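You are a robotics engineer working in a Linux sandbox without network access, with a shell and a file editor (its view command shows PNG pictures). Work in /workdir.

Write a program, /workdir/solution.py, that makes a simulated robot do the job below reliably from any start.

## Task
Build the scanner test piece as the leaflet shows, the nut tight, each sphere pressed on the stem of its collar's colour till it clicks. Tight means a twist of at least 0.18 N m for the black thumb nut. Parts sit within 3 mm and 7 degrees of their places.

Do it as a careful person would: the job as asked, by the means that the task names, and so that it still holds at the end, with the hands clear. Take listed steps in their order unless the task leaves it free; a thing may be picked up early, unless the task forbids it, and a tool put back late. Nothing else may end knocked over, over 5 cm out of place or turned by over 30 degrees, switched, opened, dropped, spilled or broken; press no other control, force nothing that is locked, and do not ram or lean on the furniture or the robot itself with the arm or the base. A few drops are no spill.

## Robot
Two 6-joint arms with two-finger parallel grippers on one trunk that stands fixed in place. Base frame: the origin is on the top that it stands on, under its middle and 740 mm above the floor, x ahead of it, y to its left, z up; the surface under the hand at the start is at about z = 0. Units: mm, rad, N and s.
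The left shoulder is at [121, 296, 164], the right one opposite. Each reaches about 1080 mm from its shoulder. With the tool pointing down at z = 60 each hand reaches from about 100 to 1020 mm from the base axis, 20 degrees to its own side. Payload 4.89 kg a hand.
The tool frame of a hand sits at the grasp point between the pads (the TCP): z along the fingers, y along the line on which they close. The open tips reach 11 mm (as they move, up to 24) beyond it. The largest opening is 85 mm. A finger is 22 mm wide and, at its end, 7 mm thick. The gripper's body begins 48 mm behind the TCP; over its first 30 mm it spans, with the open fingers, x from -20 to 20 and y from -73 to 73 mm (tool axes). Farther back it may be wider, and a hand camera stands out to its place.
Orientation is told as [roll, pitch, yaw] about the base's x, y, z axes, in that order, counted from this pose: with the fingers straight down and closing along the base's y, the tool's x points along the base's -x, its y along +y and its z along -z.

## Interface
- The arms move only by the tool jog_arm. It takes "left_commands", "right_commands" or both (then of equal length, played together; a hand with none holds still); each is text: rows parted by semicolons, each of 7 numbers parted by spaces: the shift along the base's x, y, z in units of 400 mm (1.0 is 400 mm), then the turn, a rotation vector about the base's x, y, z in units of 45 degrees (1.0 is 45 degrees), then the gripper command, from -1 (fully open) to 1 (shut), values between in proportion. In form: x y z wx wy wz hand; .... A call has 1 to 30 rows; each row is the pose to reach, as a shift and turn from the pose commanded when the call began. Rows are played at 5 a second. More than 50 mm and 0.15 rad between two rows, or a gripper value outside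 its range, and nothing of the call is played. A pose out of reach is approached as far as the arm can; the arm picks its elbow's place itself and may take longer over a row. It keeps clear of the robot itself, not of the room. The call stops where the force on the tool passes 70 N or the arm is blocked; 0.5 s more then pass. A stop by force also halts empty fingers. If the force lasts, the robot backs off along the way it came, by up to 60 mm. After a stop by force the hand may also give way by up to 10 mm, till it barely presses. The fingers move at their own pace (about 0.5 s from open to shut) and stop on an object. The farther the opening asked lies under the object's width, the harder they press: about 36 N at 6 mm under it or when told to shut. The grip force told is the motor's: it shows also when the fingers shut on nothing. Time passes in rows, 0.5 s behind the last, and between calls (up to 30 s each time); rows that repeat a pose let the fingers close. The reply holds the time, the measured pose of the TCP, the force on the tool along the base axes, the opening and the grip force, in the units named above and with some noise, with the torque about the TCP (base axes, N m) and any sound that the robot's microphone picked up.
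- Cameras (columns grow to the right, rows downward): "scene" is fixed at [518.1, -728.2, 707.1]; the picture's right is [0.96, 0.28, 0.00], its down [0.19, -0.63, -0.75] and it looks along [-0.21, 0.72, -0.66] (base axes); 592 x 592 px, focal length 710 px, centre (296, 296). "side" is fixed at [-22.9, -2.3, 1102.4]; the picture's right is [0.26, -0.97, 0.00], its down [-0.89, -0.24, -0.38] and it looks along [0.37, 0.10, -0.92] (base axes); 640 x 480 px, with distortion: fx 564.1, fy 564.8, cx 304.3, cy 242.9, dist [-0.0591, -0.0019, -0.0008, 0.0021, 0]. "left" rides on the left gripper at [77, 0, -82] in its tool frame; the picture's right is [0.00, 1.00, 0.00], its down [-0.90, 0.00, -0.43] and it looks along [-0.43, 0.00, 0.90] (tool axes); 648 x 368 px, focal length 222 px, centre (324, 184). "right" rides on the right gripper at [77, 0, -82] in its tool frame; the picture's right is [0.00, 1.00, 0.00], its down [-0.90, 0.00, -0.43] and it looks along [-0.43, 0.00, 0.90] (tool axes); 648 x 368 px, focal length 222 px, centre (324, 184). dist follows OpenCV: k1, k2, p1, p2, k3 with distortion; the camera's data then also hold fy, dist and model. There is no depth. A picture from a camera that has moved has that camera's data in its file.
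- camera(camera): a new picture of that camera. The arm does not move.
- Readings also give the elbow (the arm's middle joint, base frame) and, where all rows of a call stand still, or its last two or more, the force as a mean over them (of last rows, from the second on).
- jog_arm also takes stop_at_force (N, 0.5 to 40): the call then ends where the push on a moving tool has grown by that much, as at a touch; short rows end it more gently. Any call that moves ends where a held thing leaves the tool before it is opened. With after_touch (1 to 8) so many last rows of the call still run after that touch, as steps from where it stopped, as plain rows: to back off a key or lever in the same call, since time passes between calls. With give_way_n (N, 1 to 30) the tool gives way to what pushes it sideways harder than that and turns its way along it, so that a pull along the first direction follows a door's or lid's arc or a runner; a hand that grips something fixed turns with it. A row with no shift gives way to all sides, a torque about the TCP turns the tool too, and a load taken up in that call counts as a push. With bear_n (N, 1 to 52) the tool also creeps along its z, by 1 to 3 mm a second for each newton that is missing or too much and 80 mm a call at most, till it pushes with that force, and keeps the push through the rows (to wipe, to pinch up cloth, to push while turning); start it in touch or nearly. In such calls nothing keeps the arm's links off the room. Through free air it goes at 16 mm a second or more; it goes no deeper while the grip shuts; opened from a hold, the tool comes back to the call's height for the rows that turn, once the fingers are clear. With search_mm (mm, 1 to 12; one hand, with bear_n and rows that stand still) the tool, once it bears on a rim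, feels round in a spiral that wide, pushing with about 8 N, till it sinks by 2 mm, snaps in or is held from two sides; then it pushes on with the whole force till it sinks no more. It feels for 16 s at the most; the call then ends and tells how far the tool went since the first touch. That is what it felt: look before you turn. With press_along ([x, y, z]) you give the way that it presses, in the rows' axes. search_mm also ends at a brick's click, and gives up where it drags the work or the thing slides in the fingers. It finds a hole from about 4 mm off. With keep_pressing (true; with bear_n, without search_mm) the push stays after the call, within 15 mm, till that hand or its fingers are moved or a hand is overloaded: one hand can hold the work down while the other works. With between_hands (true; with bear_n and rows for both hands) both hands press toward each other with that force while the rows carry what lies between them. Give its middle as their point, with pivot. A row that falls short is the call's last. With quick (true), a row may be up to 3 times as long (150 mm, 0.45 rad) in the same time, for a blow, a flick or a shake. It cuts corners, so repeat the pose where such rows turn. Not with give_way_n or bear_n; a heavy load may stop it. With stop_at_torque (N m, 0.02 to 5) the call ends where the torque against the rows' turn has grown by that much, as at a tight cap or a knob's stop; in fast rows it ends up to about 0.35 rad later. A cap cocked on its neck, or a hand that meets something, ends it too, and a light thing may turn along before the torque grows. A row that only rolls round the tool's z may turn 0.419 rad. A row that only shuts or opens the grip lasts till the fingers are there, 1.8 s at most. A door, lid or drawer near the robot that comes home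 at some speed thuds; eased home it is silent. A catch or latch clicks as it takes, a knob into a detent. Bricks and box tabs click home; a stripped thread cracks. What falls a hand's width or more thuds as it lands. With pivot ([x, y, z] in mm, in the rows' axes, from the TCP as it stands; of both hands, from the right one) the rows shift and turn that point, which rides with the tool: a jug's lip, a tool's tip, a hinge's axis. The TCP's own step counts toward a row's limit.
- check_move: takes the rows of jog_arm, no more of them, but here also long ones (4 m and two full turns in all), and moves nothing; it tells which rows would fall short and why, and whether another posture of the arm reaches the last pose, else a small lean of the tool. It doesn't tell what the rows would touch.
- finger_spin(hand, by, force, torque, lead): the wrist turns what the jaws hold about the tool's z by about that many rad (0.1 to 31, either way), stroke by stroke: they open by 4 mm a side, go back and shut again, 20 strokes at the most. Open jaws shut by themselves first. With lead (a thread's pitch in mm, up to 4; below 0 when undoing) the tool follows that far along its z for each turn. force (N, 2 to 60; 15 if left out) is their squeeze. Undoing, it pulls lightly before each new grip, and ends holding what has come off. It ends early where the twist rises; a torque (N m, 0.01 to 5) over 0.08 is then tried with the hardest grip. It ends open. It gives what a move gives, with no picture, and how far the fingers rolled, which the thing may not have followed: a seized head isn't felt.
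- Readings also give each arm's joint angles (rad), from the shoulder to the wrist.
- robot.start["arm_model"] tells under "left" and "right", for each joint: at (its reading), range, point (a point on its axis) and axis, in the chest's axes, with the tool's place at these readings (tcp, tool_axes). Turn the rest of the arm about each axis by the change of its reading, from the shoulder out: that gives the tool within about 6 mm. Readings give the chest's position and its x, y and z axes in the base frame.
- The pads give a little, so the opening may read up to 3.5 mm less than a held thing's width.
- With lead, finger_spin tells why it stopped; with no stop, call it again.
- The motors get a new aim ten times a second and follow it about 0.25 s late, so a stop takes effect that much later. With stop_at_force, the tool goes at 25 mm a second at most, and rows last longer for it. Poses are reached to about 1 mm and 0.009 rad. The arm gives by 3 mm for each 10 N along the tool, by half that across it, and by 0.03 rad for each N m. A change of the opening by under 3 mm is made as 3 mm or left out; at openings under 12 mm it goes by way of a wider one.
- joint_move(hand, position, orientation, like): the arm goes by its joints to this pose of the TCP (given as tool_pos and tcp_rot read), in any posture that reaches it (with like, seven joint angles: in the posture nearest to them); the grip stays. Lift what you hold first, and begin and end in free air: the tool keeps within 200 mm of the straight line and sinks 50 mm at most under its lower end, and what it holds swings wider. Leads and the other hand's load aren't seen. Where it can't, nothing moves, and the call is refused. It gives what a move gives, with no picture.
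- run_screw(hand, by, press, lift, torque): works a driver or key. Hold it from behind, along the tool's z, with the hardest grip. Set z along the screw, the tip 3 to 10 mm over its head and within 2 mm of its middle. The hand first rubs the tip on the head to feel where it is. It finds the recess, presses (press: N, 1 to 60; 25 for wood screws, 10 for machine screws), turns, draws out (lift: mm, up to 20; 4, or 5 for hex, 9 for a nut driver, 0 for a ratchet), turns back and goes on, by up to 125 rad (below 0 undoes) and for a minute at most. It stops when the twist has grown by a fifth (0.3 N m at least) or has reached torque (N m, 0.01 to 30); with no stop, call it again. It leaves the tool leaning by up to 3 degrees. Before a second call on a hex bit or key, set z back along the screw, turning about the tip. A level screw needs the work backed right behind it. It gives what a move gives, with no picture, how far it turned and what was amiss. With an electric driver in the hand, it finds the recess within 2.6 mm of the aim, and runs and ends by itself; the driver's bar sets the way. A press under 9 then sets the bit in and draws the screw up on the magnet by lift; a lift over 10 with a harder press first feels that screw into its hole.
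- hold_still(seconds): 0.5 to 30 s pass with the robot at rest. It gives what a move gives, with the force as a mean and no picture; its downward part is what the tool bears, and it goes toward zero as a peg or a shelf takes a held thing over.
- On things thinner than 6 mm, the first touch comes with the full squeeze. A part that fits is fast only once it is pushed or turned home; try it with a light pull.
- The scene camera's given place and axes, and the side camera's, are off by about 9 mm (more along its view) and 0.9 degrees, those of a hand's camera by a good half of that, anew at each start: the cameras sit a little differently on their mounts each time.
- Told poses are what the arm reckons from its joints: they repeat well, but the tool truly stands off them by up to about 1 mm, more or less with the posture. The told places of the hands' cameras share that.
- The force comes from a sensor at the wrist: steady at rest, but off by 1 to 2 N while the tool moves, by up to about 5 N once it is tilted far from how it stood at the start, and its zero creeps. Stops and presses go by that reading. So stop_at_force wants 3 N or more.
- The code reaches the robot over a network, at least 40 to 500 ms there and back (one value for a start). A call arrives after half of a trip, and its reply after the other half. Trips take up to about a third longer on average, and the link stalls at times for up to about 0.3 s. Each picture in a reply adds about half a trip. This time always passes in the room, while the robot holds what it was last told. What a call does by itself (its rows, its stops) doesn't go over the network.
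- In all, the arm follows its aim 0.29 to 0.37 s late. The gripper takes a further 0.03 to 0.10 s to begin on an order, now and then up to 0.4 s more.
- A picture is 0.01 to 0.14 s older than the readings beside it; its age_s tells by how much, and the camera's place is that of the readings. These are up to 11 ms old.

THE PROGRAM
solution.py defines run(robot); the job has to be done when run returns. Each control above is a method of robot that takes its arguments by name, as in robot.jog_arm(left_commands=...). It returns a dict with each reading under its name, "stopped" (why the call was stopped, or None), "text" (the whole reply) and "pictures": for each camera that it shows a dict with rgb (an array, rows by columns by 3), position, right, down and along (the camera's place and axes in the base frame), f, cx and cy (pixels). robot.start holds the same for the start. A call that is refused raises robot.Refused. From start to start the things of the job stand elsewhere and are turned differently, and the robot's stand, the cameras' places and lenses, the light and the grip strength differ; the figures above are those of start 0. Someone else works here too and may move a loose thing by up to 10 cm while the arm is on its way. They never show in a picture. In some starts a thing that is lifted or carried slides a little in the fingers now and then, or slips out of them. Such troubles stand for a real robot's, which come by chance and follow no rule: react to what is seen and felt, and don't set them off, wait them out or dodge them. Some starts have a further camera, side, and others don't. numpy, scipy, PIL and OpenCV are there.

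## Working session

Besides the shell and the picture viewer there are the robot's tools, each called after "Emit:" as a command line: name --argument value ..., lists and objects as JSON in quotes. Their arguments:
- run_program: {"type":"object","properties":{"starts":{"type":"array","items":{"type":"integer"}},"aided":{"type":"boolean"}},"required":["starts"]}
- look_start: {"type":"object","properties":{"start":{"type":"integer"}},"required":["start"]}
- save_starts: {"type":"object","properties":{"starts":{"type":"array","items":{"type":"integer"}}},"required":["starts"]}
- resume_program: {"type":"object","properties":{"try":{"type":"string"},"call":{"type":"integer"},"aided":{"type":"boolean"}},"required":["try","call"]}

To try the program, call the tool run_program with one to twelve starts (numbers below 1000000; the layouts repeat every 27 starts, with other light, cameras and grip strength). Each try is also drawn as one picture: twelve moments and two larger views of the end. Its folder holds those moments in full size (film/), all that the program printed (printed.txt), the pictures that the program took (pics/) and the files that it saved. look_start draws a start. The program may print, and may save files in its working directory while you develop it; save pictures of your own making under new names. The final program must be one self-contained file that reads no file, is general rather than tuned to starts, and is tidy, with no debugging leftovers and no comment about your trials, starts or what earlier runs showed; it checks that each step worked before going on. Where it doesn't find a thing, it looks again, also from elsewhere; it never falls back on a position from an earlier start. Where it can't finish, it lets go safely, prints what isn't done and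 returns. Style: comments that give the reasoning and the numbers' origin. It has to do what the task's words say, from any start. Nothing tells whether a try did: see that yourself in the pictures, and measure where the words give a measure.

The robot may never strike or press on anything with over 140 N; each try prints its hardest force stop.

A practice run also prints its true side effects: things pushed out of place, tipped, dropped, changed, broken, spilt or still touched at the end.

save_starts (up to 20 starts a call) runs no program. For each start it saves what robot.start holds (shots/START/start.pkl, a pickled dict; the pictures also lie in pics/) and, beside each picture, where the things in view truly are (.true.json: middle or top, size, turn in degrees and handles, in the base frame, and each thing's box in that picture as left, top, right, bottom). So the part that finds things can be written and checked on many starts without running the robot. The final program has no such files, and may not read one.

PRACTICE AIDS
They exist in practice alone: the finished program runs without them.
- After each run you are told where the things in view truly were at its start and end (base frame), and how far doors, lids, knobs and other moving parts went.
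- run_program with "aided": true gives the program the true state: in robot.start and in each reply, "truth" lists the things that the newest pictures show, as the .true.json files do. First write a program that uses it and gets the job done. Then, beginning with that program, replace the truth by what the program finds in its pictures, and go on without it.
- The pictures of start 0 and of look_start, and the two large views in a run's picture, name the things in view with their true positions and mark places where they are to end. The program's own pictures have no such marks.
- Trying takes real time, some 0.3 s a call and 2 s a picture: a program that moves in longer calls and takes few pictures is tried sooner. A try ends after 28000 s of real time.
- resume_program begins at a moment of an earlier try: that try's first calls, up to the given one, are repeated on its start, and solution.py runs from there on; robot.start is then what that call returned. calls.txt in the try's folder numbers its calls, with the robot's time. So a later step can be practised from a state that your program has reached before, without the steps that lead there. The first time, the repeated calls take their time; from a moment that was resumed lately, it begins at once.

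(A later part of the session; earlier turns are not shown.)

Emit:
run_program --starts '[108,109,110,111,112,113,114,115,116]'

```text
start 108: the program ran to its end; ended at 827 s after 317 calls; force stops 0; side effects: none; picture: runs/025_start108/film.png
truly, at the start (base frame, mm): test piece base middle [286.0, 19.0, 35.0], turned 10.0 degrees; red stem middle [267.0, 398.0, 35.0], turned 37.0 degrees; yellow stem middle [449.0, 377.0, 44.0], turned -91.0 degrees; green stem middle [447.0, 215.0, 53.0], turned -91.0 degrees; blue stem middle [448.0, 323.0, 62.0], turned -91.0 degrees; large step plate middle [240.0, -266.0, 13.0], turned -6.0 degrees; medium step plate middle [438.0, -141.0, 13.0], turned 161.0 degrees; small step plate middle [268.0, -359.0, 11.0], turned -35.0 degrees; gauge cone middle [216.0, -196.0, 27.0], turned -38.0 degrees; red collar sphere middle [397.0, 288.0, 20.0], turned -129.0 degrees; yellow collar sphere middle [319.0, 316.0, 22.0], turned 143.0 degrees; green collar sphere middle [293.0, 190.0, 24.0], turned -57.0 degrees; blue collar sphere middle [358.0, 216.0, 32.0], turned -161.0 degrees; black thumb nut middle [398.0, -252.0, 17.0], turned 105.0 degrees; test piece leaflet middle [623.0, -72.0, 133.0], turned -94.0 degrees; sphere parts board middle [363.0, 297.0, 12.0], turned -91.0 degrees
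truly, at the end (base frame, mm): test piece base middle [286.0, 18.0, 35.0], turned 10.0 degrees; red stem middle [399.0, -17.0, 50.0], turned 33.0 degrees; yellow stem middle [192.0, -55.0, 59.0], turned -170.0 degrees; green stem middle [379.0, 92.0, 68.0], turned -110.0 degrees; blue stem middle [172.0, 53.0, 77.0], turned -155.0 degrees; large step plate middle [251.0, 12.0, 28.0], turned 10.0 degrees; medium step plate middle [251.0, 12.0, 38.0], turned -170.0 degrees; small step plate middle [251.0, 12.0, 48.0], turned -80.0 degrees; gauge cone middle [333.0, 27.0, 45.0], turned -87.0 degrees; red collar sphere middle [399.0, -17.0, 86.0], turned 70.0 degrees; yellow collar sphere middle [192.0, -55.0, 107.0], turned 40.0 degrees; green collar sphere middle [379.0, 92.0, 127.0], turned 122.0 degrees; blue collar sphere middle [172.0, 53.0, 148.0], turned -165.0 degrees; black thumb nut middle [251.0, 12.0, 61.0], turned 120.0 degrees; sphere parts board middle [363.0, 297.0, 12.0], turned -91.0 degrees; gauge parts board middle [356.0, -243.0, 4.0], turned -94.0 degrees
The test piece is built.

start 109: the program ran to its end; ended at 910 s after 354 calls; force stops 0; side effects: none; picture: runs/025_start109/film.png
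truly, at the start (base frame, mm): test piece base middle [325.0, 69.0, 35.0], turned -91.0 degrees; red stem middle [217.0, 445.0, 35.0], turned -166.0 degrees; yellow stem middle [399.0, 421.0, 44.0], turned -90.0 degrees; green stem middle [399.0, 259.0, 53.0], turned -90.0 degrees; blue stem middle [399.0, 367.0, 62.0], turned -90.0 degrees; large step plate middle [337.0, -288.0, 13.0], turned -174.0 degrees; medium step plate middle [234.0, -115.0, 13.0], turned 159.0 degrees; small step plate middle [450.0, -239.0, 11.0], turned 143.0 degrees; gauge cone middle [170.0, -277.0, 27.0], turned -87.0 degrees; red collar sphere middle [208.0, 285.0, 20.0], turned 128.0 degrees; yellow collar sphere middle [392.0, 537.0, 14.0], turned 136.0 degrees; green collar sphere middle [429.0, 325.0, 25.0], turned 179.0 degrees; blue collar sphere middle [265.0, 318.0, 32.0], turned 25.0 degrees; black thumb nut middle [433.0, -133.0, 17.0], turned -125.0 degrees; test piece leaflet middle [578.0, 47.0, 133.0], turned -91.0 degrees; sphere parts board middle [314.0, 340.0, 12.0], turned -90.0 degrees
truly, at the end (base frame, mm): test piece base middle [324.0, 69.0, 35.0], turned -90.0 degrees; red stem middle [268.0, -36.0, 50.0], turned 133.0 degrees; yellow stem middle [270.0, 174.0, 59.0], turned -136.0 degrees; green stem middle [379.0, -37.0, 68.0], turned -135.0 degrees; blue stem middle [380.0, 173.0, 77.0], turned -120.0 degrees; large step plate middle [324.0, 103.0, 28.0], turned -90.0 degrees; medium step plate middle [325.0, 103.0, 38.0], turned 180.0 degrees; small step plate middle [324.0, 103.0, 48.0], turned 180.0 degrees; gauge cone middle [324.0, 21.0, 45.0], turned 0.0 degrees; red collar sphere middle [268.0, -36.0, 86.0], turned 33.0 degrees; yellow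 collar sphere middle [270.0, 174.0, 107.0], turned -77.0 degrees; green collar sphere middle [379.0, -37.0, 127.0], turned 165.0 degrees; blue collar sphere middle [380.0, 173.0, 148.0], turned 55.0 degrees; black thumb nut middle [324.0, 104.0, 61.0], turned -121.0 degrees; sphere parts board middle [314.0, 340.0, 12.0], turned -90.0 degrees; gauge parts board middle [314.0, -220.0, 4.0], turned -90.0 degrees
Once more: the right arm was held up: stopped in row 6 (right hand): the held thing left the tool; the commanded pose is now the measured one.
The medium step plate slipped out of the fingers.
Once more: the left arm was held up: stopped in row 7 (left hand): the held thing left the tool; the commanded pose is now the measured one.
The green sphere slipped out of the fingers.
The test piece is built.

start 110: the program ran to its end; ended at 788 s after 329 calls; force stops 0; side effects: none; picture: runs/025_start110/film.png
truly, at the start (base frame, mm): test piece base middle [292.0, 9.0, 35.0], turned -144.0 degrees; red stem middle [478.0, 415.0, 27.0], turned -104.0 degrees; yellow stem middle [449.0, 371.0, 44.0], turned -90.0 degrees; green stem middle [449.0, 209.0, 53.0], turned -90.0 degrees; blue stem middle [449.0, 317.0, 62.0], turned -90.0 degrees; large step plate middle [444.0, -229.0, 13.0], turned 48.0 degrees; medium step plate middle [453.0, -380.0, 13.0], turned 129.0 degrees; small step plate middle [360.0, -364.0, 13.0], turned 129.0 degrees; gauge cone middle [273.0, -282.0, 30.0], turned 37.0 degrees; red collar sphere middle [486.0, 265.0, 20.0], turned -138.0 degrees; yellow collar sphere middle [350.0, 180.0, 22.0], turned -174.0 degrees; green collar sphere middle [303.0, 422.0, 16.0], turned 84.0 degrees; blue collar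 sphere middle [303.0, 284.0, 32.0], turned 27.0 degrees; black thumb nut middle [227.0, -197.0, 12.0], turned 157.0 degrees; test piece leaflet middle [607.0, 3.0, 133.0], turned -90.0 degrees; gauge parts board middle [364.0, -270.0, 4.0], turned -90.0 degrees
truly, at the end (base frame, mm): test piece base middle [292.0, 9.0, 35.0], turned -144.0 degrees; red stem middle [174.0, -9.0, 50.0], turned -174.0 degrees; yellow stem middle [344.0, 115.0, 59.0], turned -129.0 degrees; green stem middle [240.0, -98.0, 68.0], turned -143.0 degrees; blue stem middle [409.0, 26.0, 77.0], turned -128.0 degrees; large step plate middle [320.0, 29.0, 28.0], turned 126.0 degrees; medium step plate middle [320.0, 30.0, 38.0], turned -144.0 degrees; small step plate middle [320.0, 30.0, 48.0], turned -144.0 degrees; gauge cone middle [253.0, -19.0, 45.0], turned 67.0 degrees; red collar sphere middle [174.0, -9.0, 86.0], turned 30.0 degrees; yellow collar sphere middle [344.0, 115.0, 107.0], turned 57.0 degrees; green collar sphere middle [240.0, -98.0, 127.0], turned 64.0 degrees; blue collar sphere middle [409.0, 26.0, 148.0], turned 49.0 degrees; black thumb nut middle [320.0, 29.0, 61.0], turned 64.0 degrees; sphere parts board middle [364.0, 290.0, 12.0], turned -90.0 degrees; gauge parts board middle [364.0, -270.0, 4.0], turned -90.0 degrees
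The test piece is built.

start 111: the program ran to its end; ended at 302 s after 93 calls; force stops 0; side effects: none; picture: runs/025_start111/film.png
truly, at the start (base frame, mm): test piece base middle [252.0, 30.0, 35.0], turned -25.0 degrees; red stem middle [227.0, 207.0, 35.0], turned -51.0 degrees; yellow stem middle [349.0, 371.0, 44.0], turned -90.0 degrees; green stem middle [349.0, 209.0, 53.0], turned -90.0 degrees; blue stem middle [349.0, 317.0, 62.0], turned -90.0 degrees; large step plate middle [255.0, -343.0, 13.0], turned -10.0 degrees; medium step plate middle [263.0, -232.0, 13.0], turned -112.0 degrees; small step plate middle [364.0, -360.0, 11.0], turned 60.0 degrees; gauge cone middle [181.0, -337.0, 30.0], turned 168.0 degrees; red collar sphere middle [147.0, 225.0, 20.0], turned 85.0 degrees; yellow collar sphere middle [517.0, 334.0, 14.0], turned -35.0 degrees; green collar sphere middle [280.0, 385.0, 24.0], turned -98.0 degrees; blue collar sphere middle [191.0, 536.0, 18.0], turned -4.0 degrees; black thumb nut middle [184.0, -149.0, 17.0], turned -134.0 degrees; test piece leaflet middle [526.0, -2.0, 133.0], turned -91.0 degrees; sphere parts board middle [264.0, 290.0, 12.0], turned -90.0 degrees
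truly, at the end (base frame, mm): test piece base middle [252.0, 30.0, 35.0], turned -25.0 degrees; red stem middle [227.0, 207.0, 35.0], turned -51.0 degrees; yellow stem middle [349.0, 371.0, 44.0], turned -90.0 degrees; green stem middle [349.0, 209.0, 53.0], turned -90.0 degrees; blue stem middle [349.0, 317.0, 62.0], turned -90.0 degrees; large step plate middle [255.0, -343.0, 13.0], turned -10.0 degrees; medium step plate middle [263.0, -232.0, 13.0], turned -112.0 degrees; small step plate middle [364.0, -360.0, 11.0], turned 60.0 degrees; gauge cone middle [181.0, -337.0, 30.0], turned 168.0 degrees; red collar sphere middle [147.0, 225.0, 20.0], turned 85.0 degrees; yellow collar sphere middle [517.0, 334.0, 14.0], turned -35.0 degrees; green collar sphere middle [280.0, 385.0, 24.0], turned -98.0 degrees; blue collar sphere middle [191.0, 536.0, 18.0], turned -4.0 degrees; black thumb nut middle [184.0, -149.0, 17.0], turned -134.0 degrees; sphere parts board middle [264.0, 290.0, 12.0], turned -90.0 degrees; gauge parts board middle [235.0, -246.0, 4.0], turned -87.0 degrees
Stopped: the blue sphere was not found. Not done: large step plate, medium step plate, small step plate, thumb nut, cone, red stem, yellow stem, green stem, blue stem, red sphere, yellow sphere, green sphere, blue sphere.

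start 112: the program ran to its end; ended at 875 s after 348 calls; force stops 0; side effects: none; picture: runs/025_start112/film.png
truly, at the start (base frame, mm): test piece base middle [310.0, 94.0, 35.0], turned -28.0 degrees; red stem middle [290.0, 434.0, 35.0], turned 121.0 degrees; yellow stem middle [430.0, 488.0, 44.0], turned -86.0 degrees; green stem middle [440.0, 326.0, 53.0], turned -86.0 degrees; blue stem middle [433.0, 434.0, 62.0], turned -86.0 degrees; large step plate middle [293.0, -265.0, 13.0], turned -154.0 degrees; medium step plate middle [369.0, -274.0, 13.0], turned 15.0 degrees; small step plate middle [497.0, -218.0, 10.0], turned 160.0 degrees; gauge cone middle [353.0, -186.0, 30.0], turned -7.0 degrees; red collar sphere middle [418.0, 217.0, 12.0], turned -155.0 degrees; yellow collar sphere middle [474.0, 430.0, 22.0], turned -99.0 degrees; green collar sphere middle [401.0, 304.0, 24.0], turned 84.0 degrees; blue collar sphere middle [349.0, 474.0, 32.0], turned 100.0 degrees; black thumb nut middle [454.0, -293.0, 17.0], turned -78.0 degrees; test piece leaflet middle [615.0, 146.0, 133.0], turned -90.0 degrees; gauge parts board middle [355.0, -208.0, 4.0], turned -84.0 degrees
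truly, at the end (base frame, mm): test piece base middle [309.0, 93.0, 35.0], turned -28.0 degrees; red stem middle [376.0, -4.0, 50.0], turned 137.0 degrees; yellow stem middle [191.0, 94.0, 59.0], turned -160.0 degrees; green stem middle [428.0, 92.0, 68.0], turned -114.0 degrees; blue stem middle [242.0, 192.0, 77.0], turned -129.0 degrees; large step plate middle [279.0, 110.0, 28.0], turned -118.0 degrees; medium step plate middle [279.0, 110.0, 38.0], turned 62.0 degrees; small step plate middle [278.0, 110.0, 48.0], turned 152.0 degrees; gauge cone middle [352.0, 71.0, 45.0], turned 25.0 degrees; red collar sphere middle [376.0, -4.0, 86.0], turned -156.0 degrees; yellow collar sphere middle [191.0, 94.0, 107.0], turned 29.0 degrees; green collar sphere middle [428.0, 92.0, 127.0], turned 165.0 degrees; blue collar sphere middle [242.0, 192.0, 148.0], turned 88.0 degrees; black thumb nut middle [278.0, 110.0, 61.0], turned -41.0 degrees; sphere parts board middle [350.0, 402.0, 12.0], turned -86.0 degrees; gauge parts board middle [355.0, -208.0, 4.0], turned -84.0 degrees
Once more: the red stem could not be made out in the fingers.
Once more: the fingers missed the yellow sphere.
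The test piece is built.

start 113: the program ran to its end; ended at 834 s after 363 calls; force stops 0; side effects: none; picture: runs/025_start113/film.png
truly, at the start (base frame, mm): test piece base middle [279.0, 6.0, 35.0], turned -8.0 degrees; red stem middle [220.0, 419.0, 7.0], turned 21.0 degrees; yellow stem middle [437.0, 364.0, 44.0], turned -87.0 degrees; green stem middle [444.0, 202.0, 53.0], turned -87.0 degrees; blue stem middle [440.0, 310.0, 62.0], turned -87.0 degrees; large step plate middle [504.0, -272.0, 10.0], turned -142.0 degrees; medium step plate middle [246.0, -397.0, 9.0], turned 100.0 degrees; small step plate middle [338.0, -141.0, 11.0], turned -76.0 degrees; gauge cone middle [294.0, -236.0, 30.0], turned 25.0 degrees; red collar sphere middle [408.0, 205.0, 20.0], turned 105.0 degrees; yellow collar sphere middle [339.0, 212.0, 22.0], turned -44.0 degrees; green collar sphere middle [245.0, 157.0, 23.0], turned -71.0 degrees; blue collar sphere middle [389.0, 319.0, 32.0], turned 18.0 degrees; black thumb nut middle [485.0, -365.0, 13.0], turned 151.0 degrees; test piece leaflet middle [608.0, 99.0, 133.0], turned -91.0 degrees; gauge parts board middle [355.0, -263.0, 4.0], turned -94.0 degrees
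truly, at the end (base frame, mm): test piece base middle [278.0, 5.0, 35.0], turned -8.0 degrees; red stem middle [374.0, -63.0, 50.0], turned -14.0 degrees; yellow stem middle [167.0, -35.0, 59.0], turned -155.0 degrees; green stem middle [389.0, 45.0, 68.0], turned -110.0 degrees; blue stem middle [182.0, 74.0, 77.0], turned -140.0 degrees; large step plate middle [244.0, 10.0, 28.0], turned -98.0 degrees; medium step plate middle [244.0, 10.0, 38.0], turned 172.0 degrees; small step plate middle [243.0, 10.0, 48.0], turned -98.0 degrees; gauge cone middle [326.0, -1.0, 45.0], turned 47.0 degrees; red collar sphere middle [374.0, -63.0, 86.0], turned 45.0 degrees; yellow collar sphere middle [167.0, -35.0, 107.0], turned 71.0 degrees; green collar sphere middle [389.0, 45.0, 127.0], turned 168.0 degrees; blue collar sphere middle [182.0, 74.0, 148.0], turned 1.0 degrees; black thumb nut middle [243.0, 10.0, 61.0], turned -80.0 degrees; sphere parts board middle [356.0, 279.0, 12.0], turned -87.0 degrees; gauge parts board middle [355.0, -263.0, 4.0], turned -94.0 degrees
Once more: the red stem cannot be set in as it is held.
Once more: the red stem cannot be set in as it is held.
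The test piece is built.

start 114: the program ran to its end; ended at 123 s after 75 calls; force stops 0; side effects: none; picture: runs/025_start114/film.png
truly, at the start (base frame, mm): test piece base middle [335.0, 109.0, 35.0], turned -112.0 degrees; red stem middle [434.0, 389.0, 35.0], turned -51.0 degrees; yellow stem middle [453.0, 474.0, 44.0], turned -94.0 degrees; green stem middle [441.0, 312.0, 53.0], turned -94.0 degrees; blue stem middle [449.0, 420.0, 62.0], turned -94.0 degrees; large step plate middle [466.0, -287.0, 12.0], turned -16.0 degrees; medium step plate middle [259.0, -161.0, 13.0], turned 82.0 degrees; small step plate middle [399.0, -102.0, 13.0], turned 115.0 degrees; gauge cone middle [349.0, -212.0, 30.0], turned 38.0 degrees; red collar sphere middle [329.0, 500.0, 20.0], turned -56.0 degrees; yellow collar sphere middle [276.0, 487.0, 22.0], turned 143.0 degrees; green collar sphere middle [400.0, 370.0, 24.0], turned -29.0 degrees; blue collar sphere middle [285.0, 338.0, 32.0], turned -109.0 degrees; black thumb nut middle [331.0, -121.0, 17.0], turned -138.0 degrees; test piece leaflet middle [628.0, 76.0, 133.0], turned -88.0 degrees; gauge parts board middle [364.0, -170.0, 4.0], turned -90.0 degrees
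truly, at the end (base frame, mm): test piece base middle [335.0, 109.0, 35.0], turned -112.0 degrees; red stem middle [434.0, 389.0, 35.0], turned -51.0 degrees; yellow stem middle [453.0, 474.0, 44.0], turned -94.0 degrees; green stem middle [441.0, 312.0, 53.0], turned -94.0 degrees; blue stem middle [449.0, 420.0, 62.0], turned -94.0 degrees; large step plate middle [466.0, -287.0, 12.0], turned -16.0 degrees; medium step plate middle [259.0, -161.0, 13.0], turned 82.0 degrees; small step plate middle [399.0, -102.0, 13.0], turned 115.0 degrees; gauge cone middle [349.0, -212.0, 30.0], turned 38.0 degrees; red collar sphere middle [329.0, 500.0, 20.0], turned -56.0 degrees; yellow collar sphere middle [276.0, 487.0, 22.0], turned 143.0 degrees; green collar sphere middle [400.0, 370.0, 24.0], turned -29.0 degrees; blue collar sphere middle [285.0, 338.0, 32.0], turned -109.0 degrees; black thumb nut middle [331.0, -121.0, 17.0], turned -138.0 degrees; sphere parts board middle [362.0, 399.0, 12.0], turned -94.0 degrees; gauge parts board middle [364.0, -170.0, 4.0], turned -90.0 degrees
Once more: too few of the dots on the base were seen.
Stopped: too few of the dots on the base were seen. Not done: large step plate, medium step plate, small step plate, thumb nut, cone, red stem, yellow stem, green stem, blue stem, red sphere, yellow sphere, green sphere, blue sphere.

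start 115: the program ran to its end; ended at 871 s after 328 calls; force stops 0; side effects: none; picture: runs/025_start115/film.png
truly, at the start (base frame, mm): test piece base middle [344.0, 64.0, 35.0], turned -178.0 degrees; red stem middle [467.0, 211.0, 27.0], turned 1.0 degrees; yellow stem middle [449.0, 421.0, 44.0], turned -90.0 degrees; green stem middle [449.0, 259.0, 53.0], turned -90.0 degrees; blue stem middle [449.0, 367.0, 62.0], turned -90.0 degrees; large step plate middle [479.0, -300.0, 13.0], turned -114.0 degrees; medium step plate middle [342.0, -256.0, 13.0], turned 85.0 degrees; small step plate middle [330.0, -163.0, 13.0], turned -119.0 degrees; gauge cone middle [344.0, -322.0, 30.0], turned 85.0 degrees; red collar sphere middle [235.0, 212.0, 14.0], turned -106.0 degrees; yellow collar sphere middle [242.0, 477.0, 14.0], turned 40.0 degrees; green collar sphere middle [412.0, 246.0, 24.0], turned 17.0 degrees; blue collar sphere middle [324.0, 314.0, 32.0], turned -110.0 degrees; black thumb nut middle [277.0, -335.0, 13.0], turned -14.0 degrees; test piece leaflet middle [613.0, 11.0, 133.0], turned -89.0 degrees; sphere parts board middle [364.0, 340.0, 12.0], turned -90.0 degrees
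truly, at the end (base frame, mm): test piece base middle [344.0, 64.0, 35.0], turned -179.0 degrees; red stem middle [238.0, 116.0, 50.0], turned -28.0 degrees; yellow stem middle [448.0, 122.0, 59.0], turned -133.0 degrees; green stem middle [241.0, 6.0, 68.0], turned -134.0 degrees; blue stem middle [451.0, 11.0, 77.0], turned -133.0 degrees; large step plate middle [379.0, 65.0, 28.0], turned -89.0 degrees; medium step plate middle [379.0, 65.0, 38.0], turned 91.0 degrees; small step plate middle [379.0, 65.0, 48.0], turned -89.0 degrees; gauge cone middle [296.0, 63.0, 45.0], turned 146.0 degrees; red collar sphere middle [238.0, 116.0, 86.0], turned -141.0 degrees; yellow collar sphere middle [448.0, 122.0, 107.0], turned 85.0 degrees; green collar sphere middle [241.0, 6.0, 127.0], turned 91.0 degrees; blue collar sphere middle [451.0, 12.0, 148.0], turned 162.0 degrees; black thumb nut middle [379.0, 65.0, 61.0], turned 150.0 degrees; sphere parts board middle [364.0, 340.0, 12.0], turned -90.0 degrees; gauge parts board middle [364.0, -210.0, 4.0], turned -87.0 degrees
The test piece is built.

start 116: the program ran to its end; ended at 779 s after 317 calls; force stops 0; side effects: none; picture: runs/025_start116/film.png
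truly, at the start (base frame, mm): test piece base middle [221.0, 65.0, 35.0], turned -106.0 degrees; red stem middle [191.0, 252.0, 35.0], turned 78.0 degrees; yellow stem middle [399.0, 421.0, 44.0], turned -90.0 degrees; green stem middle [399.0, 259.0, 53.0], turned -90.0 degrees; blue stem middle [399.0, 367.0, 62.0], turned -90.0 degrees; large step plate middle [452.0, -325.0, 11.0], turned 179.0 degrees; medium step plate middle [218.0, -147.0, 13.0], turned 0.0 degrees; small step plate middle [416.0, -265.0, 13.0], turned -76.0 degrees; gauge cone middle [172.0, -249.0, 27.0], turned 34.0 degrees; red collar sphere middle [283.0, 335.0, 20.0], turned 90.0 degrees; yellow collar sphere middle [263.0, 279.0, 22.0], turned -42.0 degrees; green collar sphere middle [520.0, 449.0, 16.0], turned -147.0 degrees; blue collar sphere middle [218.0, 443.0, 32.0], turned 145.0 degrees; black thumb nut middle [179.0, -332.0, 13.0], turned -8.0 degrees; test piece leaflet middle [563.0, -36.0, 133.0], turned -90.0 degrees; sphere parts board middle [314.0, 340.0, 12.0], turned -90.0 degrees
truly, at the end (base frame, mm): test piece base middle [221.0, 65.0, 35.0], turned -106.0 degrees; red stem middle [138.0, -20.0, 50.0], turned 92.0 degrees; yellow stem middle [197.0, 181.0, 59.0], turned -151.0 degrees; green stem middle [244.0, -51.0, 68.0], turned -136.0 degrees; blue stem middle [303.0, 151.0, 77.0], turned -136.0 degrees; large step plate middle [230.0, 99.0, 28.0], turned -106.0 degrees; medium step plate middle [231.0, 99.0, 38.0], turned -16.0 degrees; small step plate middle [231.0, 98.0, 48.0], turned -16.0 degrees; gauge cone middle [207.0, 19.0, 45.0], turned 3.0 degrees; red collar sphere middle [138.0, -20.0, 86.0], turned 41.0 degrees; yellow collar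 sphere middle [197.0, 181.0, 107.0], turned -113.0 degrees; green collar sphere middle [244.0, -51.0, 127.0], turned 145.0 degrees; blue collar sphere middle [303.0, 151.0, 148.0], turned -52.0 degrees; black thumb nut middle [230.0, 99.0, 61.0], turned -119.0 degrees; sphere parts board middle [314.0, 340.0, 12.0], turned -90.0 degrees; gauge parts board middle [318.0, -228.0, 4.0], turned -92.0 degrees
The test piece is built.
```

```bash
cd /workdir; ls; ls runs | tail -15; wc -l src/*.py; cat src/40_vision.py
```

```text
dev
ov.py
ov2.py
pics
runs
shots
solution.py
src
src_013
src_015
src_018
src_024
start0
v
023_start2
023_start48
023_start52
024_start13
024_start5
024_start52
025_start108
025_start109
025_start110
025_start111
025_start112
025_start113
025_start114
025_start115
025_start116
   263 src/10_shapes.py
    88 src/15_kit.py
   374 src/30_arm.py
   441 src/40_vision.py
   224 src/50_plan.py
   584 src/60_job.py
  1974 total


# ---------------------------------------------------------------- pictures

# The hand camera in the tool frame: the picture's right, down and line of sight.
CAMERA = frame(np.c_[Y, (-0.9026, 0, -0.4305), (-0.4305, 0, 0.9026)], (77, 0, -82))
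TABLE_GREEN = np.array([0.748, 1.0, 0.929])   # the table's colour under white light
HUES = {RED: (-20, 12), ORANGE: (12, 35), YELLOW: (35, 70), GREEN: (105, 160), BLUE: (195, 245)}
# The mix of red, green and blue that sets each colour off from grey and from the table.
TINTS = {RED: (1, -0.5, -0.5), ORANGE: (1, -0.2, -0.8), YELLOW: (0.6, 0.4, -1), GREEN: (-0.2, 1, -0.8),
         BLUE: (-0.2, -0.8, 1), DARK: (-0.2, -0.4, -0.3)}


def sample(image, pixels, nearest=False, outside=0):
    """The image at pixel places of any shape."""
    flat = np.reshape(pixels, (-1, 2)).astype(np.float32)
    rows = np.resize(flat, (len(flat) // 1024 + 1, 1024, 2))   # remap wants under 32767 a side
    values = cv2.remap(image, rows, None, cv2.INTER_NEAREST if nearest else cv2.INTER_LINEAR,
                       borderValue=outside)
    return values.reshape(rows.size // 2, -1)[:len(flat)].reshape(np.shape(pixels)[:-1] + image.shape[2:])


def flat_grid(xs, ys, z):
    return np.stack(np.broadcast_arrays(np.asarray(xs, float)[None], np.asarray(ys, float)[:, None], z), -1)


class View:
    """A hand camera's picture, balanced to white, with a colour label for each pixel."""

    def __init__(self, arm, picture, rods):
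        self.arm, self.gap, self.rods, self.rgb = arm, arm.gap, rods, picture['rgb']
        # The camera is placed from the tool's reading, so that the error of this
        # reading drops out of a short move to what the picture shows.
        self.tool = arm.tool.copy()
        self.told = self.tool @ CAMERA
        self.focal, self.centre = picture['f'], np.array([picture['cx'], picture['cy']]) - 0.5
        self.develop()

    def develop(self):
        """Applies what is known so far of the camera's mount and colour cast."""
        self.pose = self.told @ self.arm.mount
        self.place, self.world = self.pose[:3, 3], inverse(self.pose)
        self.image = cv2.GaussianBlur((self.rgb / self.arm.cast).astype(np.float32), (0, 0), 0.6)
        hue, saturation, value = cv2.split(cv2.cvtColor(self.image, cv2.COLOR_RGB2HSV))
        self.labels = np.where((saturation < 0.13) & (value > 95), LIGHT, OTHER).astype(np.uint8)
        self.labels[(value < 95) & (saturation * value < 22)] = DARK
        self.labels[(abs(hue - 165) < 25) & (abs(saturation - 0.3) < 0.15) & (value > 50)] = TABLE
        for label, (low, high) in HUES.items():
            self.labels[((hue - low) % 360 < high - low) & (saturation > 0.48) & (saturation * value > 20)] = label
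        self.slopes = [cv2.Sobel(self.image, -1, dx, 1 - dx, scale=1 / 8) for dx in (1, 0)]
        # How far the camera sees at each pixel before the robot itself is in the way.
        centres, radii = rod_balls(self.rods)
        hand = hand_balls(self.gap)
        hand = hand[(hand[:, 2] > -95) & (hand[:, 0] < 30)]   # the rest is beside the lens
        centres = np.vstack([centres[0], apply(self.tool, hand[:, :3])])
        radii = np.r_[radii + 18, hand[:, 3] + 1]   # the arms' feet flare out
        ranges, shell = length(centres - self.place), Ball(1.08, 0).skin()   # a hull as large as the unit ball
        self.sight = np.full(self.labels.shape, 1e4, np.float32)
        for k in np.argsort(-ranges):
            self.paint(self.sight, centres[k] + radii[k] * shell, ranges[k])

    def project(self, points):
        local = apply(self.world, points)
        ahead = local[..., 2:]
        return np.where(ahead > 5, self.focal * local[..., :2] / np.maximum(ahead, 5) + self.centre, -9999.0)

    def paint(self, image, points, value):
        """Fills the convex hull of the points."""
        pixels = self.project(points)
        pixels = pixels[pixels[:, 0] > -9999]
        if len(pixels) > 2:
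            cv2.fillConvexPoly(image, cv2.convexHull(np.rint(pixels).astype(np.int32)), value)

    def without(self, things, grow=2.0):
        """The labels with the robot and these things blanked out."""
        labels = np.where(self.sight < 1e4, HIDDEN, self.labels).astype(np.uint8)
        for thing in things:
            for piece in thing.pieces:
                skin = piece.skin()
                self.paint(labels, apply(thing.pose, skin + grow * np.sign(np.round(skin - piece.middle, 3))), HIDDEN)
        return labels

    def label_at(self, points, labels=None):
        pixels = self.project(points)
        found = sample(self.labels if labels is None else labels, pixels, True, HIDDEN)
        return np.where(length(points - self.place) > sample(self.sight, pixels, True), HIDDEN, found)


def colour_cast(views):
    """The camera's tint, from the table, which fills much of these pictures."""
    rgb = np.vstack([view.rgb[::4, ::4].reshape(-1, 3) for view in views]) + 1.0
    ratios = rgb / rgb[:, 1:2]
    table = (rgb[:, 1] > 90) & (abs(ratios - TABLE_GREEN).max(1) < 0.12)
    if table.mean() < 0.05:
        raise Trouble('the table was not seen')
    return np.median(ratios[table], 0) / TABLE_GREEN


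# ----------------------------------------------------- the room and the base

CELL = 2.5   # of the plan views, mm
PLAN_X, PLAN_Y = np.arange(0, 900, CELL), np.arange(-750, 950, CELL)


def plan_view(views, z):
    """For each label, the share of the views that show it at each cell of a level plane."""
    seen = np.array([view.label_at(flat_grid(PLAN_X, PLAN_Y, z)) for view in views])
    count = np.sum(seen != HIDDEN, 0)
    return [(np.sum(seen == label, 0) / np.maximum(count, 1)).astype(np.float32) for label in range(HIDDEN)]


def best_rectangle(inside, outside, half, yaws, where, rim=10):
    """The pose at which a rectangle holds most of one map, and a rim round it most of another."""
    best = (-np.inf, None)
    size = [int(round(h / CELL)) * 2 + 1 for h in half]
    for yaw in yaws:
        # Turn the maps, so that the rectangle is upright and its sums are box filters.
        pose = level(*np.mean(where, 1), 0, yaw)
        reach = np.arange(-(r := length(np.ptp(where, axis=1)) / 2 + max(half) + rim), r, CELL)
        grid = apply(pose, flat_grid(reach, reach, 0))
        cells = (grid[..., :2] - (PLAN_X[0], PLAN_Y[0])) / CELL

        def band(values, wide, narrow):
            boxes = [(size[0] + 2 * n, size[1] + 2 * n) for n in (wide, narrow)]
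            sums = [cv2.boxFilter(values, -1, box, normalize=False) for box in boxes]
            return (sums[0] - sums[1]) / float(np.prod(boxes[0]) - np.prod(boxes[1]))

        cells_wide = int(rim / CELL)
        inner = sample(inside, cells)
        score = (band(inner, 0, -cells_wide) + band(sample(outside, cells), cells_wide, 0)
                 + cv2.blur(inner, size) / 2)
        score[np.any((grid[..., :2] < np.min(where, 1)) | (grid[..., :2] > np.max(where, 1)), -1)] = -np.inf
        at = np.unravel_index(np.argmax(score), score.shape)
        if score[at] > best[0]:
            best = (score[at], level(*grid[at], yaw))
    return best


def dots_seen(view, base_pose, radius, labels=None):
    """The white dots found within so many mm of where the base's pose puts them, as (numbers, pixels)."""
    step, half = 0.5, 7.0
    near, far = np.arange(-half, half + 0.1, step), np.arange(-half - radius, half + radius + 0.1, step)
    disc = np.clip(0.5 + (3 - length(flat_grid(near, near, 0))) / 1.2, 0, 1).astype(np.float32)
    numbers, pixels = [], []
    for number, dot in enumerate(DOTS):
        patch = sample(view.image, view.project(apply(base_pose, dot + flat_grid(far, far, 0)))).min(2)
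        match = cv2.matchTemplate(patch, disc, cv2.TM_CCOEFF_NORMED)
        row, column = np.unravel_index(np.argmax(match[1:-1, 1:-1]), np.subtract(match.shape, 2)) + np.array([1, 1])
        # The peak's place between the cells, from a parabola through its neighbours.
        peak = [at + (a - c) / (2 * min(a - 2 * b + c, -1e-6)) for at, (a, b, c) in
                ((column, match[row, column - 1:column + 2]), (row, match[row - 1:row + 2, column]))]
        point = apply(base_pose, dot + (*(step * np.array(peak) - radius), 0))
        if (match[row, column] > 0.85 and np.ptp(patch[row:row + len(near), column:column + len(near)]) > 40
                and np.all(view.label_at(point + 4 * around(4), labels) != HIDDEN)):
            numbers.append(number)
            pixels.append(view.project(point))
    return np.array(numbers, int), np.reshape(pixels, (-1, 2))


def nudge(values):
    return frame(turn(values[3:]), values[:3])


def calibrate(views, base_pose):
    """Fits the base's pose and this hand's camera mount to the dots in its views; returns the pose."""
    arm = views[0].arm
    for radius in (16, 6, 2.5):
        seen = [dots_seen(view, base_pose, radius) for view in views]
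        if sum(len(numbers) >= 3 for numbers, _ in seen) < 3:
            raise Trouble('too few of the dots on the base were seen')

        def misses(x):
            pose, rows = base_pose @ level(*x[6:8], 0, x[8]), [x[:6] / (10, 10, 10, 0.02, 0.02, 0.02) * 0.3]
            for view, (numbers, pixels) in zip(views, seen):
                local = apply(inverse(view.told @ nudge(x[:6])) @ pose, DOTS[numbers])
                rows.append((view.focal * local[:, :2] / local[:, 2:] + view.centre - pixels).ravel())
            return np.concatenate(rows)

        start = np.r_[arm.mount[:3, 3], turn_vector(arm.mount[:3, :3]), 0, 0, 0]
        x = least_squares(misses, start, loss='soft_l1', f_scale=0.3, x_scale='jac').x
        arm.mount = nudge(x[:6])
        note('calibrate', arm.hand, x, np.std(misses(x)[6:]), len(misses(x)) // 2 - 3)  #dev
        base_pose = base_pose @ level(*x[6:8], 0, x[8])
        for view in views:
            view.develop()
    return base_pose


def base_in(view, base_pose, things):
    """The base's pose as this one picture has it, and so free of the arm's error in this posture."""
    numbers, pixels = dots_seen(view, base_pose, 5, view.without(things))
    if len(numbers) < 2:
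        return None

    def misses(x):
        seen = view.project(apply(base_pose @ nudge(x), DOTS[numbers]))
        return np.r_[(seen - pixels).ravel(), 0.25 * x / (1.5, 1.5, 0.6, 0.002, 0.002, 0.01)]

    result = least_squares(misses, np.zeros(6), loss='soft_l1', f_scale=0.4, x_scale='jac')
    note('base_in', numbers, result.x[:3], np.degrees(result.x[3:]), np.abs(result.fun[:-6]).max())  #dev
    return base_pose @ nudge(result.x) if np.median(np.abs(result.fun[:-6])) < 0.6 else None


def find_base(views):
    """The base's pose to a few mm: a dark slab, turned so that the rings have their colours."""
    shares = plan_view(views, BASE_TOP)
    _, pose = best_rectangle(shares[DARK], 1 - shares[DARK] - shares[OTHER], (130, 80), np.radians(range(0, 180, 3)),
                             ((100, 520), (-260, 260)))

    def rings(pose):
        near = flat_grid(np.arange(-22, 23, 2), np.arange(-22, 23, 2), 0)
        return sum(sample(shares[colour], (apply(pose, near + (*at, 0))[..., :2] - (PLAN_X[0], PLAN_Y[0])) / CELL).sum()
                   for colour, at, _, _ in COLOURS.values())

    return max((pose, pose @ level(0, 0, 0, np.pi)), key=rings)


def find_walls(views):
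    """x of the wall ahead and y of the one to the left: where the table ends."""
    table = cv2.erode((plan_view(views, 0.0)[TABLE] > 0.5).astype(np.uint8), np.ones((3, 3)))
    return np.array([cells[table.sum(axis) > 12][-1] + CELL for axis, cells in enumerate((PLAN_X, PLAN_Y))])


def find_leaflet(views, wall):
    """Its pose, from the straight edge along which it meets the table."""
    table = plan_view(views, 0.0)[TABLE]
    _, pose = best_rectangle(1 - table, table, (20, 210), np.radians(np.arange(-10, 10.1, 0.5)),
                             ((380, wall - 100), (-300, 300)))
    return pose @ shift(-20 * X) @ LEAFLET_LEAN


def find_board(board, views, side):
    shares = plan_view(views, BOARD_TOP)
    _, pose = best_rectangle(shares[LIGHT], shares[TABLE], (130, 115), np.radians(range(-30, 31, 2)),
                             ((150, 480), (side * 80, side * 520)))
    return fit(board, pose, views, (20, 20, 0, 0, 0, 0.2), reaches=(6, 4, 2, 2))


# ------------------------------------------------- fitting shapes to edges

def in_sight(points, eye, distance, steps):
    """Which points the eye sees, past whatever the distance function stands for."""
    probes = points[:, None] + unit(eye - points)[:, None] * steps[:, None]
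    return distance(probes.reshape(-1, 3), 1.0).reshape(len(points), len(steps)).min(1) > -0.3


class Edges:
    """The edges that a thing at a pose shows in a view: points, their normals in the picture, weights."""

    def __init__(self, thing, pose, view, others=()):
        eye, rows = apply(inverse(pose), view.place), []
        for piece in thing.pieces:
            points, ways, outline = piece.edges(eye)
            rows.append(np.c_[points, ways, np.where(outline, 1, 0.5)])
        rows = np.vstack(rows)
        if len(thing.pieces) > 1:
            rows = rows[in_sight(rows[:, :3], eye, thing.local_distance, np.arange(0.9, 7, 0.5) ** 2)]
        line = along(apply(pose, thing.middle), view.place, 10)
        for other in others:
            if other is not thing and other.distance(line, 200).min() < thing.reach:
                rows = rows[in_sight(apply(pose, rows[:, :3]), view.place, other.distance, np.arange(1, 220, 4))]
        self.view, self.points, self.weights = view, apply(pose, rows[:, :3]), rows[:, 6]
        ways = unit(view.project(self.points + 0.1 * rows[:, 3:6] @ pose[:3, :3].T) - view.project(self.points))
        self.normals = ways[:, ::-1] * (1, -1)
        # To either side of each edge, is the thing's own colour due?
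        across = 1.6 * self.normals @ view.pose[:3, :2].T
        self.sides = np.stack([self.points + across, self.points - across])
        self.due = coloured(thing, eye, apply(inverse(pose), self.sides.reshape(-1, 3))).reshape(2, -1)
        self.tints = np.outer(self.due[0] * 1.0 - self.due[1], TINTS.get(thing.colour, (0, 0, 0))).astype(np.float32)

    def contrast(self, pixels):
        """How sharply the picture changes across each edge, less its change along it.

        Where the thing's colour ends, only that colour counts, so that shadows do not mislead.
        """
        right, down = (sample(slope, pixels) for slope in self.view.slopes)
        u, v = self.normals.T[..., None].astype(np.float32)
        across, lengthwise = right * u + down * v, right * v - down * u
        tinted = np.sum(across * self.tints, -1) - np.abs(np.sum(lengthwise * self.tints, -1))
        return np.maximum(np.where(self.tints.any(1), 2 * tinted, length(across) - length(lengthwise)), 0)


def coloured(thing, eye, points):
    """Whether the eye first meets a piece of the thing's own colour on its way to each point."""
    depth, own = np.full(len(points), np.inf), np.zeros(len(points), bool)
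    if thing.colour in TINTS:
        probes = (points[:, None] + unit(points - eye)[:, None] * np.arange(-30, 31, 1.5)[:, None]).reshape(-1, 3)
        for piece in thing.pieces:
            if not isinstance(piece, Hole):
                inside = piece.distance(probes).reshape(len(points), 41) < 0
                first = np.where(inside.any(1), np.argmax(inside, 1), np.inf)
                own, depth = np.where(first < depth, piece.colour == thing.colour, own), np.minimum(first, depth)
    return own


def sureness(strength):
    """From 0 to 1. Grain makes about 2 grey levels a pixel, a faint edge about 8."""
    return strength / (strength + 8)


def likeness(part, pose, views, others=(), offsets=np.zeros((1, 3))):
    """From 0 to 1, how well the pictures show the part at this pose, for each offset from it."""
    edge, edge_count, agreed, disputed = np.zeros((4, len(offsets)))
    for view in views:
        edges = Edges(part, pose, view, others)
        points = edges.points + offsets[:, None]
        seen = edges.weights * (view.label_at(points) != HIDDEN)
        edge += np.sum(seen * sureness(edges.contrast(view.project(points))), 1)
        edge_count += seen.sum(1)
        labels = view.label_at(edges.sides + offsets[:, None, None])
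        agreed += np.sum(edges.due & (labels == part.colour), (1, 2))
        disputed += np.sum((edges.due != (labels == part.colour)) & (labels != HIDDEN), (1, 2))
    colour = (agreed + 2) / (agreed + disputed / 2 + 4) if part.colour else 1
    return edge / (edge_count + 8) * colour


def fit(thing, pose, views, spread=(10, 10, 10, 0.5, 0.5, 0.5), anchor=None, others=(), reaches=(4, 3, 2, 1.2, 1)):
    """Moves the pose till the thing's edges lie on edges in the pictures.

    spread: how far it is expected to be off, along and about the anchor's axes.
    reaches: how many mm each round looks to either side for an edge.
    """
    anchor = shift(apply(pose, thing.middle)) if anchor is None else anchor
    start, x, prior = pose, np.zeros(6), np.diag(1 / np.maximum(spread, 1e-5) ** 2)
    for reach in reaches:
        slopes, misses, weights = [np.zeros((0, 6))], [[]], [[]]
        for view in views:
            edges = Edges(thing, pose, view, others)
            points, normals, local = edges.points, edges.normals, apply(view.world, edges.points)
            scale = view.focal / max(length(apply(pose, thing.middle) - view.place), 50)   # pixels a mm
            window = max(reach * scale, 1.5) + 0.5
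            offsets = along(-window, window, 0.5)
            profile = edges.contrast(view.project(points) + offsets[:, None, None] * normals).T
            left, middle, right = profile[:, :-2], profile[:, 1:-1], profile[:, 2:]
            peaks = (middle > left) & (middle >= right)
            merit = sureness(middle) * peaks * np.exp(-0.7 * (offsets[1:-1] / window) ** 2)
            at = np.arange(len(points)), np.argmax(merit, 1)
            between = (left[at] - right[at]) / (2 * np.minimum(left[at] - 2 * middle[at] + right[at], -1e-6))
            miss = offsets[1:-1][at[1]] + np.clip(between, -0.5, 0.5) * (offsets[1] - offsets[0])
            depth = np.maximum(local[:, 2:], 5)
            # How many pixels each edge moves along its normal for each mm that its point moves.
            push = view.focal / depth * np.c_[normals, -np.sum(normals * local[:, :2], 1) / depth[:, 0]]
            push = push @ view.pose[:3, :3].T
            lever = points - anchor[:3, 3] - anchor[:3, :3] @ x[:3]
            slopes.append(np.c_[push @ anchor[:3, :3], np.cross(lever, push) @ anchor[:3, :3]] / scale)
            misses.append(miss / scale)
            weights.append(edges.weights * merit[at] ** 2 * (view.label_at(points) != HIDDEN) * scale ** 2)
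        slopes, misses, weights = np.vstack(slopes), np.concatenate(misses), np.concatenate(weights)
        step = np.zeros(6)
        for tolerance in reach * np.array([1.0, 0.6, 0.4, 0.3]):
            # Neighbouring points share their errors, so each is trusted to a pixel only.
            trust = weights / (1 + ((misses - slopes @ step) / tolerance) ** 2) ** 2
            step = np.linalg.solve(slopes.T * trust @ slopes + prior, slopes.T * trust @ misses - prior @ x)
        x = np.r_[x[:3] + step[:3], turn_vector(turn(step[3:]) @ turn(x[3:]))]
        pose = anchor @ nudge(x) @ inverse(anchor) @ start
    return pose


# ------------------------------------------------------------ finding parts

def resting_turns(part):
    """The ways the part may lie: flat, or propped on a board's edge, or on its side."""
    if part.kind == 'plate':
        return [turn(yaw * Z) for yaw in np.radians(np.arange(0, 90, 9))]
    tilts = {'nut': {20: 6, 43: 10, 90: 8}, 'cone': {18: 8, 110: 12}, 'stem': {90: 24},
             'sphere': {40: 8, 73: 14, 102: 12}}[part.kind]
    return [np.eye(3)] + [turn(np.radians(tilt) * axis) for tilt, count in tilts.items() for axis in around(count)]


def rested(part, pose):
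    """The pose, raised where the pictures' error has sunk it into the table, a board or the base."""
    sunk = np.array([0, BOARD_TOP, BASE_TOP]) - apply(pose, part.skin)[:, 2].min()
    return shift(sunk[(sunk > 0) & (sunk < 2)].sum() * Z) @ pose


def way_up(part, pose, views, others):
    """The pose, or for a loose nut the one turned end for end if that is likelier."""
    if part.kind != 'nut' or pose[2, 3] > POST_TOP - 10:
        return pose

    def merit(option):
        # The boss's edges are faint, so a true pose that shows it to the camera scores about a sixth less.
        shown = np.mean([max(unit(option[:3, 3] - view.place) @ option[:3, 2], 0) for view in views])
        return likeness(part, option, views, others)[0] * (1 + 0.17 * min(shown / 0.4, 1))

    turned = fit(part, pose @ frame(turn(np.pi * X), (NUT_BOSS + NUT_TOP) * Z), views, others=others)
    note('way up', merit(turned) / merit(pose))  #dev
    return max(pose, turned, key=merit)


def clues(part, views, base, known):
    """Spots where the part's colour, or a plate's hole, shows in several views; the best first."""
    spots = []
    # A dropped part may lie on the base; but that is as dark as the nut.
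    known = [*known, base if part.colour == DARK else make_fittings(base.pose)]
    for z in {'stem': (40.0, 10.0), 'sphere': (14.0,)}.get(part.kind, (17.0,)):
        grid = flat_grid(PLAN_X[:300], PLAN_Y, 10.0)
        on_base = base.distance(grid.reshape(-1, 3), 1.0).reshape(grid.shape[:2]) < 0
        grid[..., 2] = z + on_base * (BASE_TOP - BOARD_TOP / 2)
        votes, count = np.zeros((2, *grid.shape[:2]), np.float32)
        for view in views:
            pixels = view.project(grid)
            labels = view.label_at(grid, view.without(known))
            near = (length(grid - view.place) < 1.8 * view.place[2]) & (labels != HIDDEN)
            if part.kind == 'plate':
                # The hole is darker than every point of a ring on the plate's top.
                grey = cv2.GaussianBlur(sample(view.image, pixels).min(2) * near, (0, 0), 0.8)
                ring = np.zeros((11, 11), np.uint8)
                cv2.circle(ring, (5, 5), 5, 1)
                vote = np.clip((cv2.erode(grey, ring) - grey) / 60, 0, 1)
            else:
                vote = cv2.blur((labels == part.colour).astype(np.float32), (7, 7))
            votes += vote * near
            count += near
        votes = cv2.GaussianBlur(votes / (count + 1), (0, 0), 1.2)
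        peaks = (votes == cv2.dilate(votes, np.ones((13, 13)))) & (votes > 0.004)
        spots += zip(votes[peaks], grid[peaks])
    return [spot for _, spot in sorted(spots, key=lambda pair: -pair[0])]


def best_views(views, spot, count=4):
    showing = [view for view in views if np.mean(view.label_at(spot + 12 * around(6)) != HIDDEN) > 0.6]
    return sorted(showing, key=lambda view: length(view.place - spot))[:count]


def match(part, spot, views, base, others):
    """The part's best pose near a spot, and its likeness."""
    views = best_views(views, spot)
    span = np.arange(-15, 15.1, 2.5) if part.kind == 'sphere' else np.arange(-8, 8.1, 2)
    floors = (0.0, BOARD_TOP, BASE_TOP) if base.distance(spot[None] * (1, 1, 0))[0] < 12 else (0.0, BOARD_TOP)
    offsets = np.vstack([flat_grid(span, span, floor).reshape(-1, 3) for floor in floors])
    guesses = []
    for rotation in resting_turns(part):
        pose = frame(rotation, (*(spot - rotation @ part.marked.middle)[:2], -(part.skin @ rotation[2]).min()))
        scores = likeness(part, pose, views, offsets=offsets)
        guesses.append((scores.max(), shift(offsets[np.argmax(scores)]) @ pose))
    poses = [fit(part, pose, views, others=others) for _, pose in sorted(guesses, key=lambda pair: -pair[0])[:3]]
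    # A corner of the base can pass for the nut, but nothing lies inside its slab.
    possible = base.pieces[0].distance(carried(inverse(base.pose) @ poses, part.middle[None])[:, 0]) > 0
    scores = possible * [likeness(part, pose, views, others)[0] for pose in poses]
    return scores.max(), poses[np.argmax(scores)]
```

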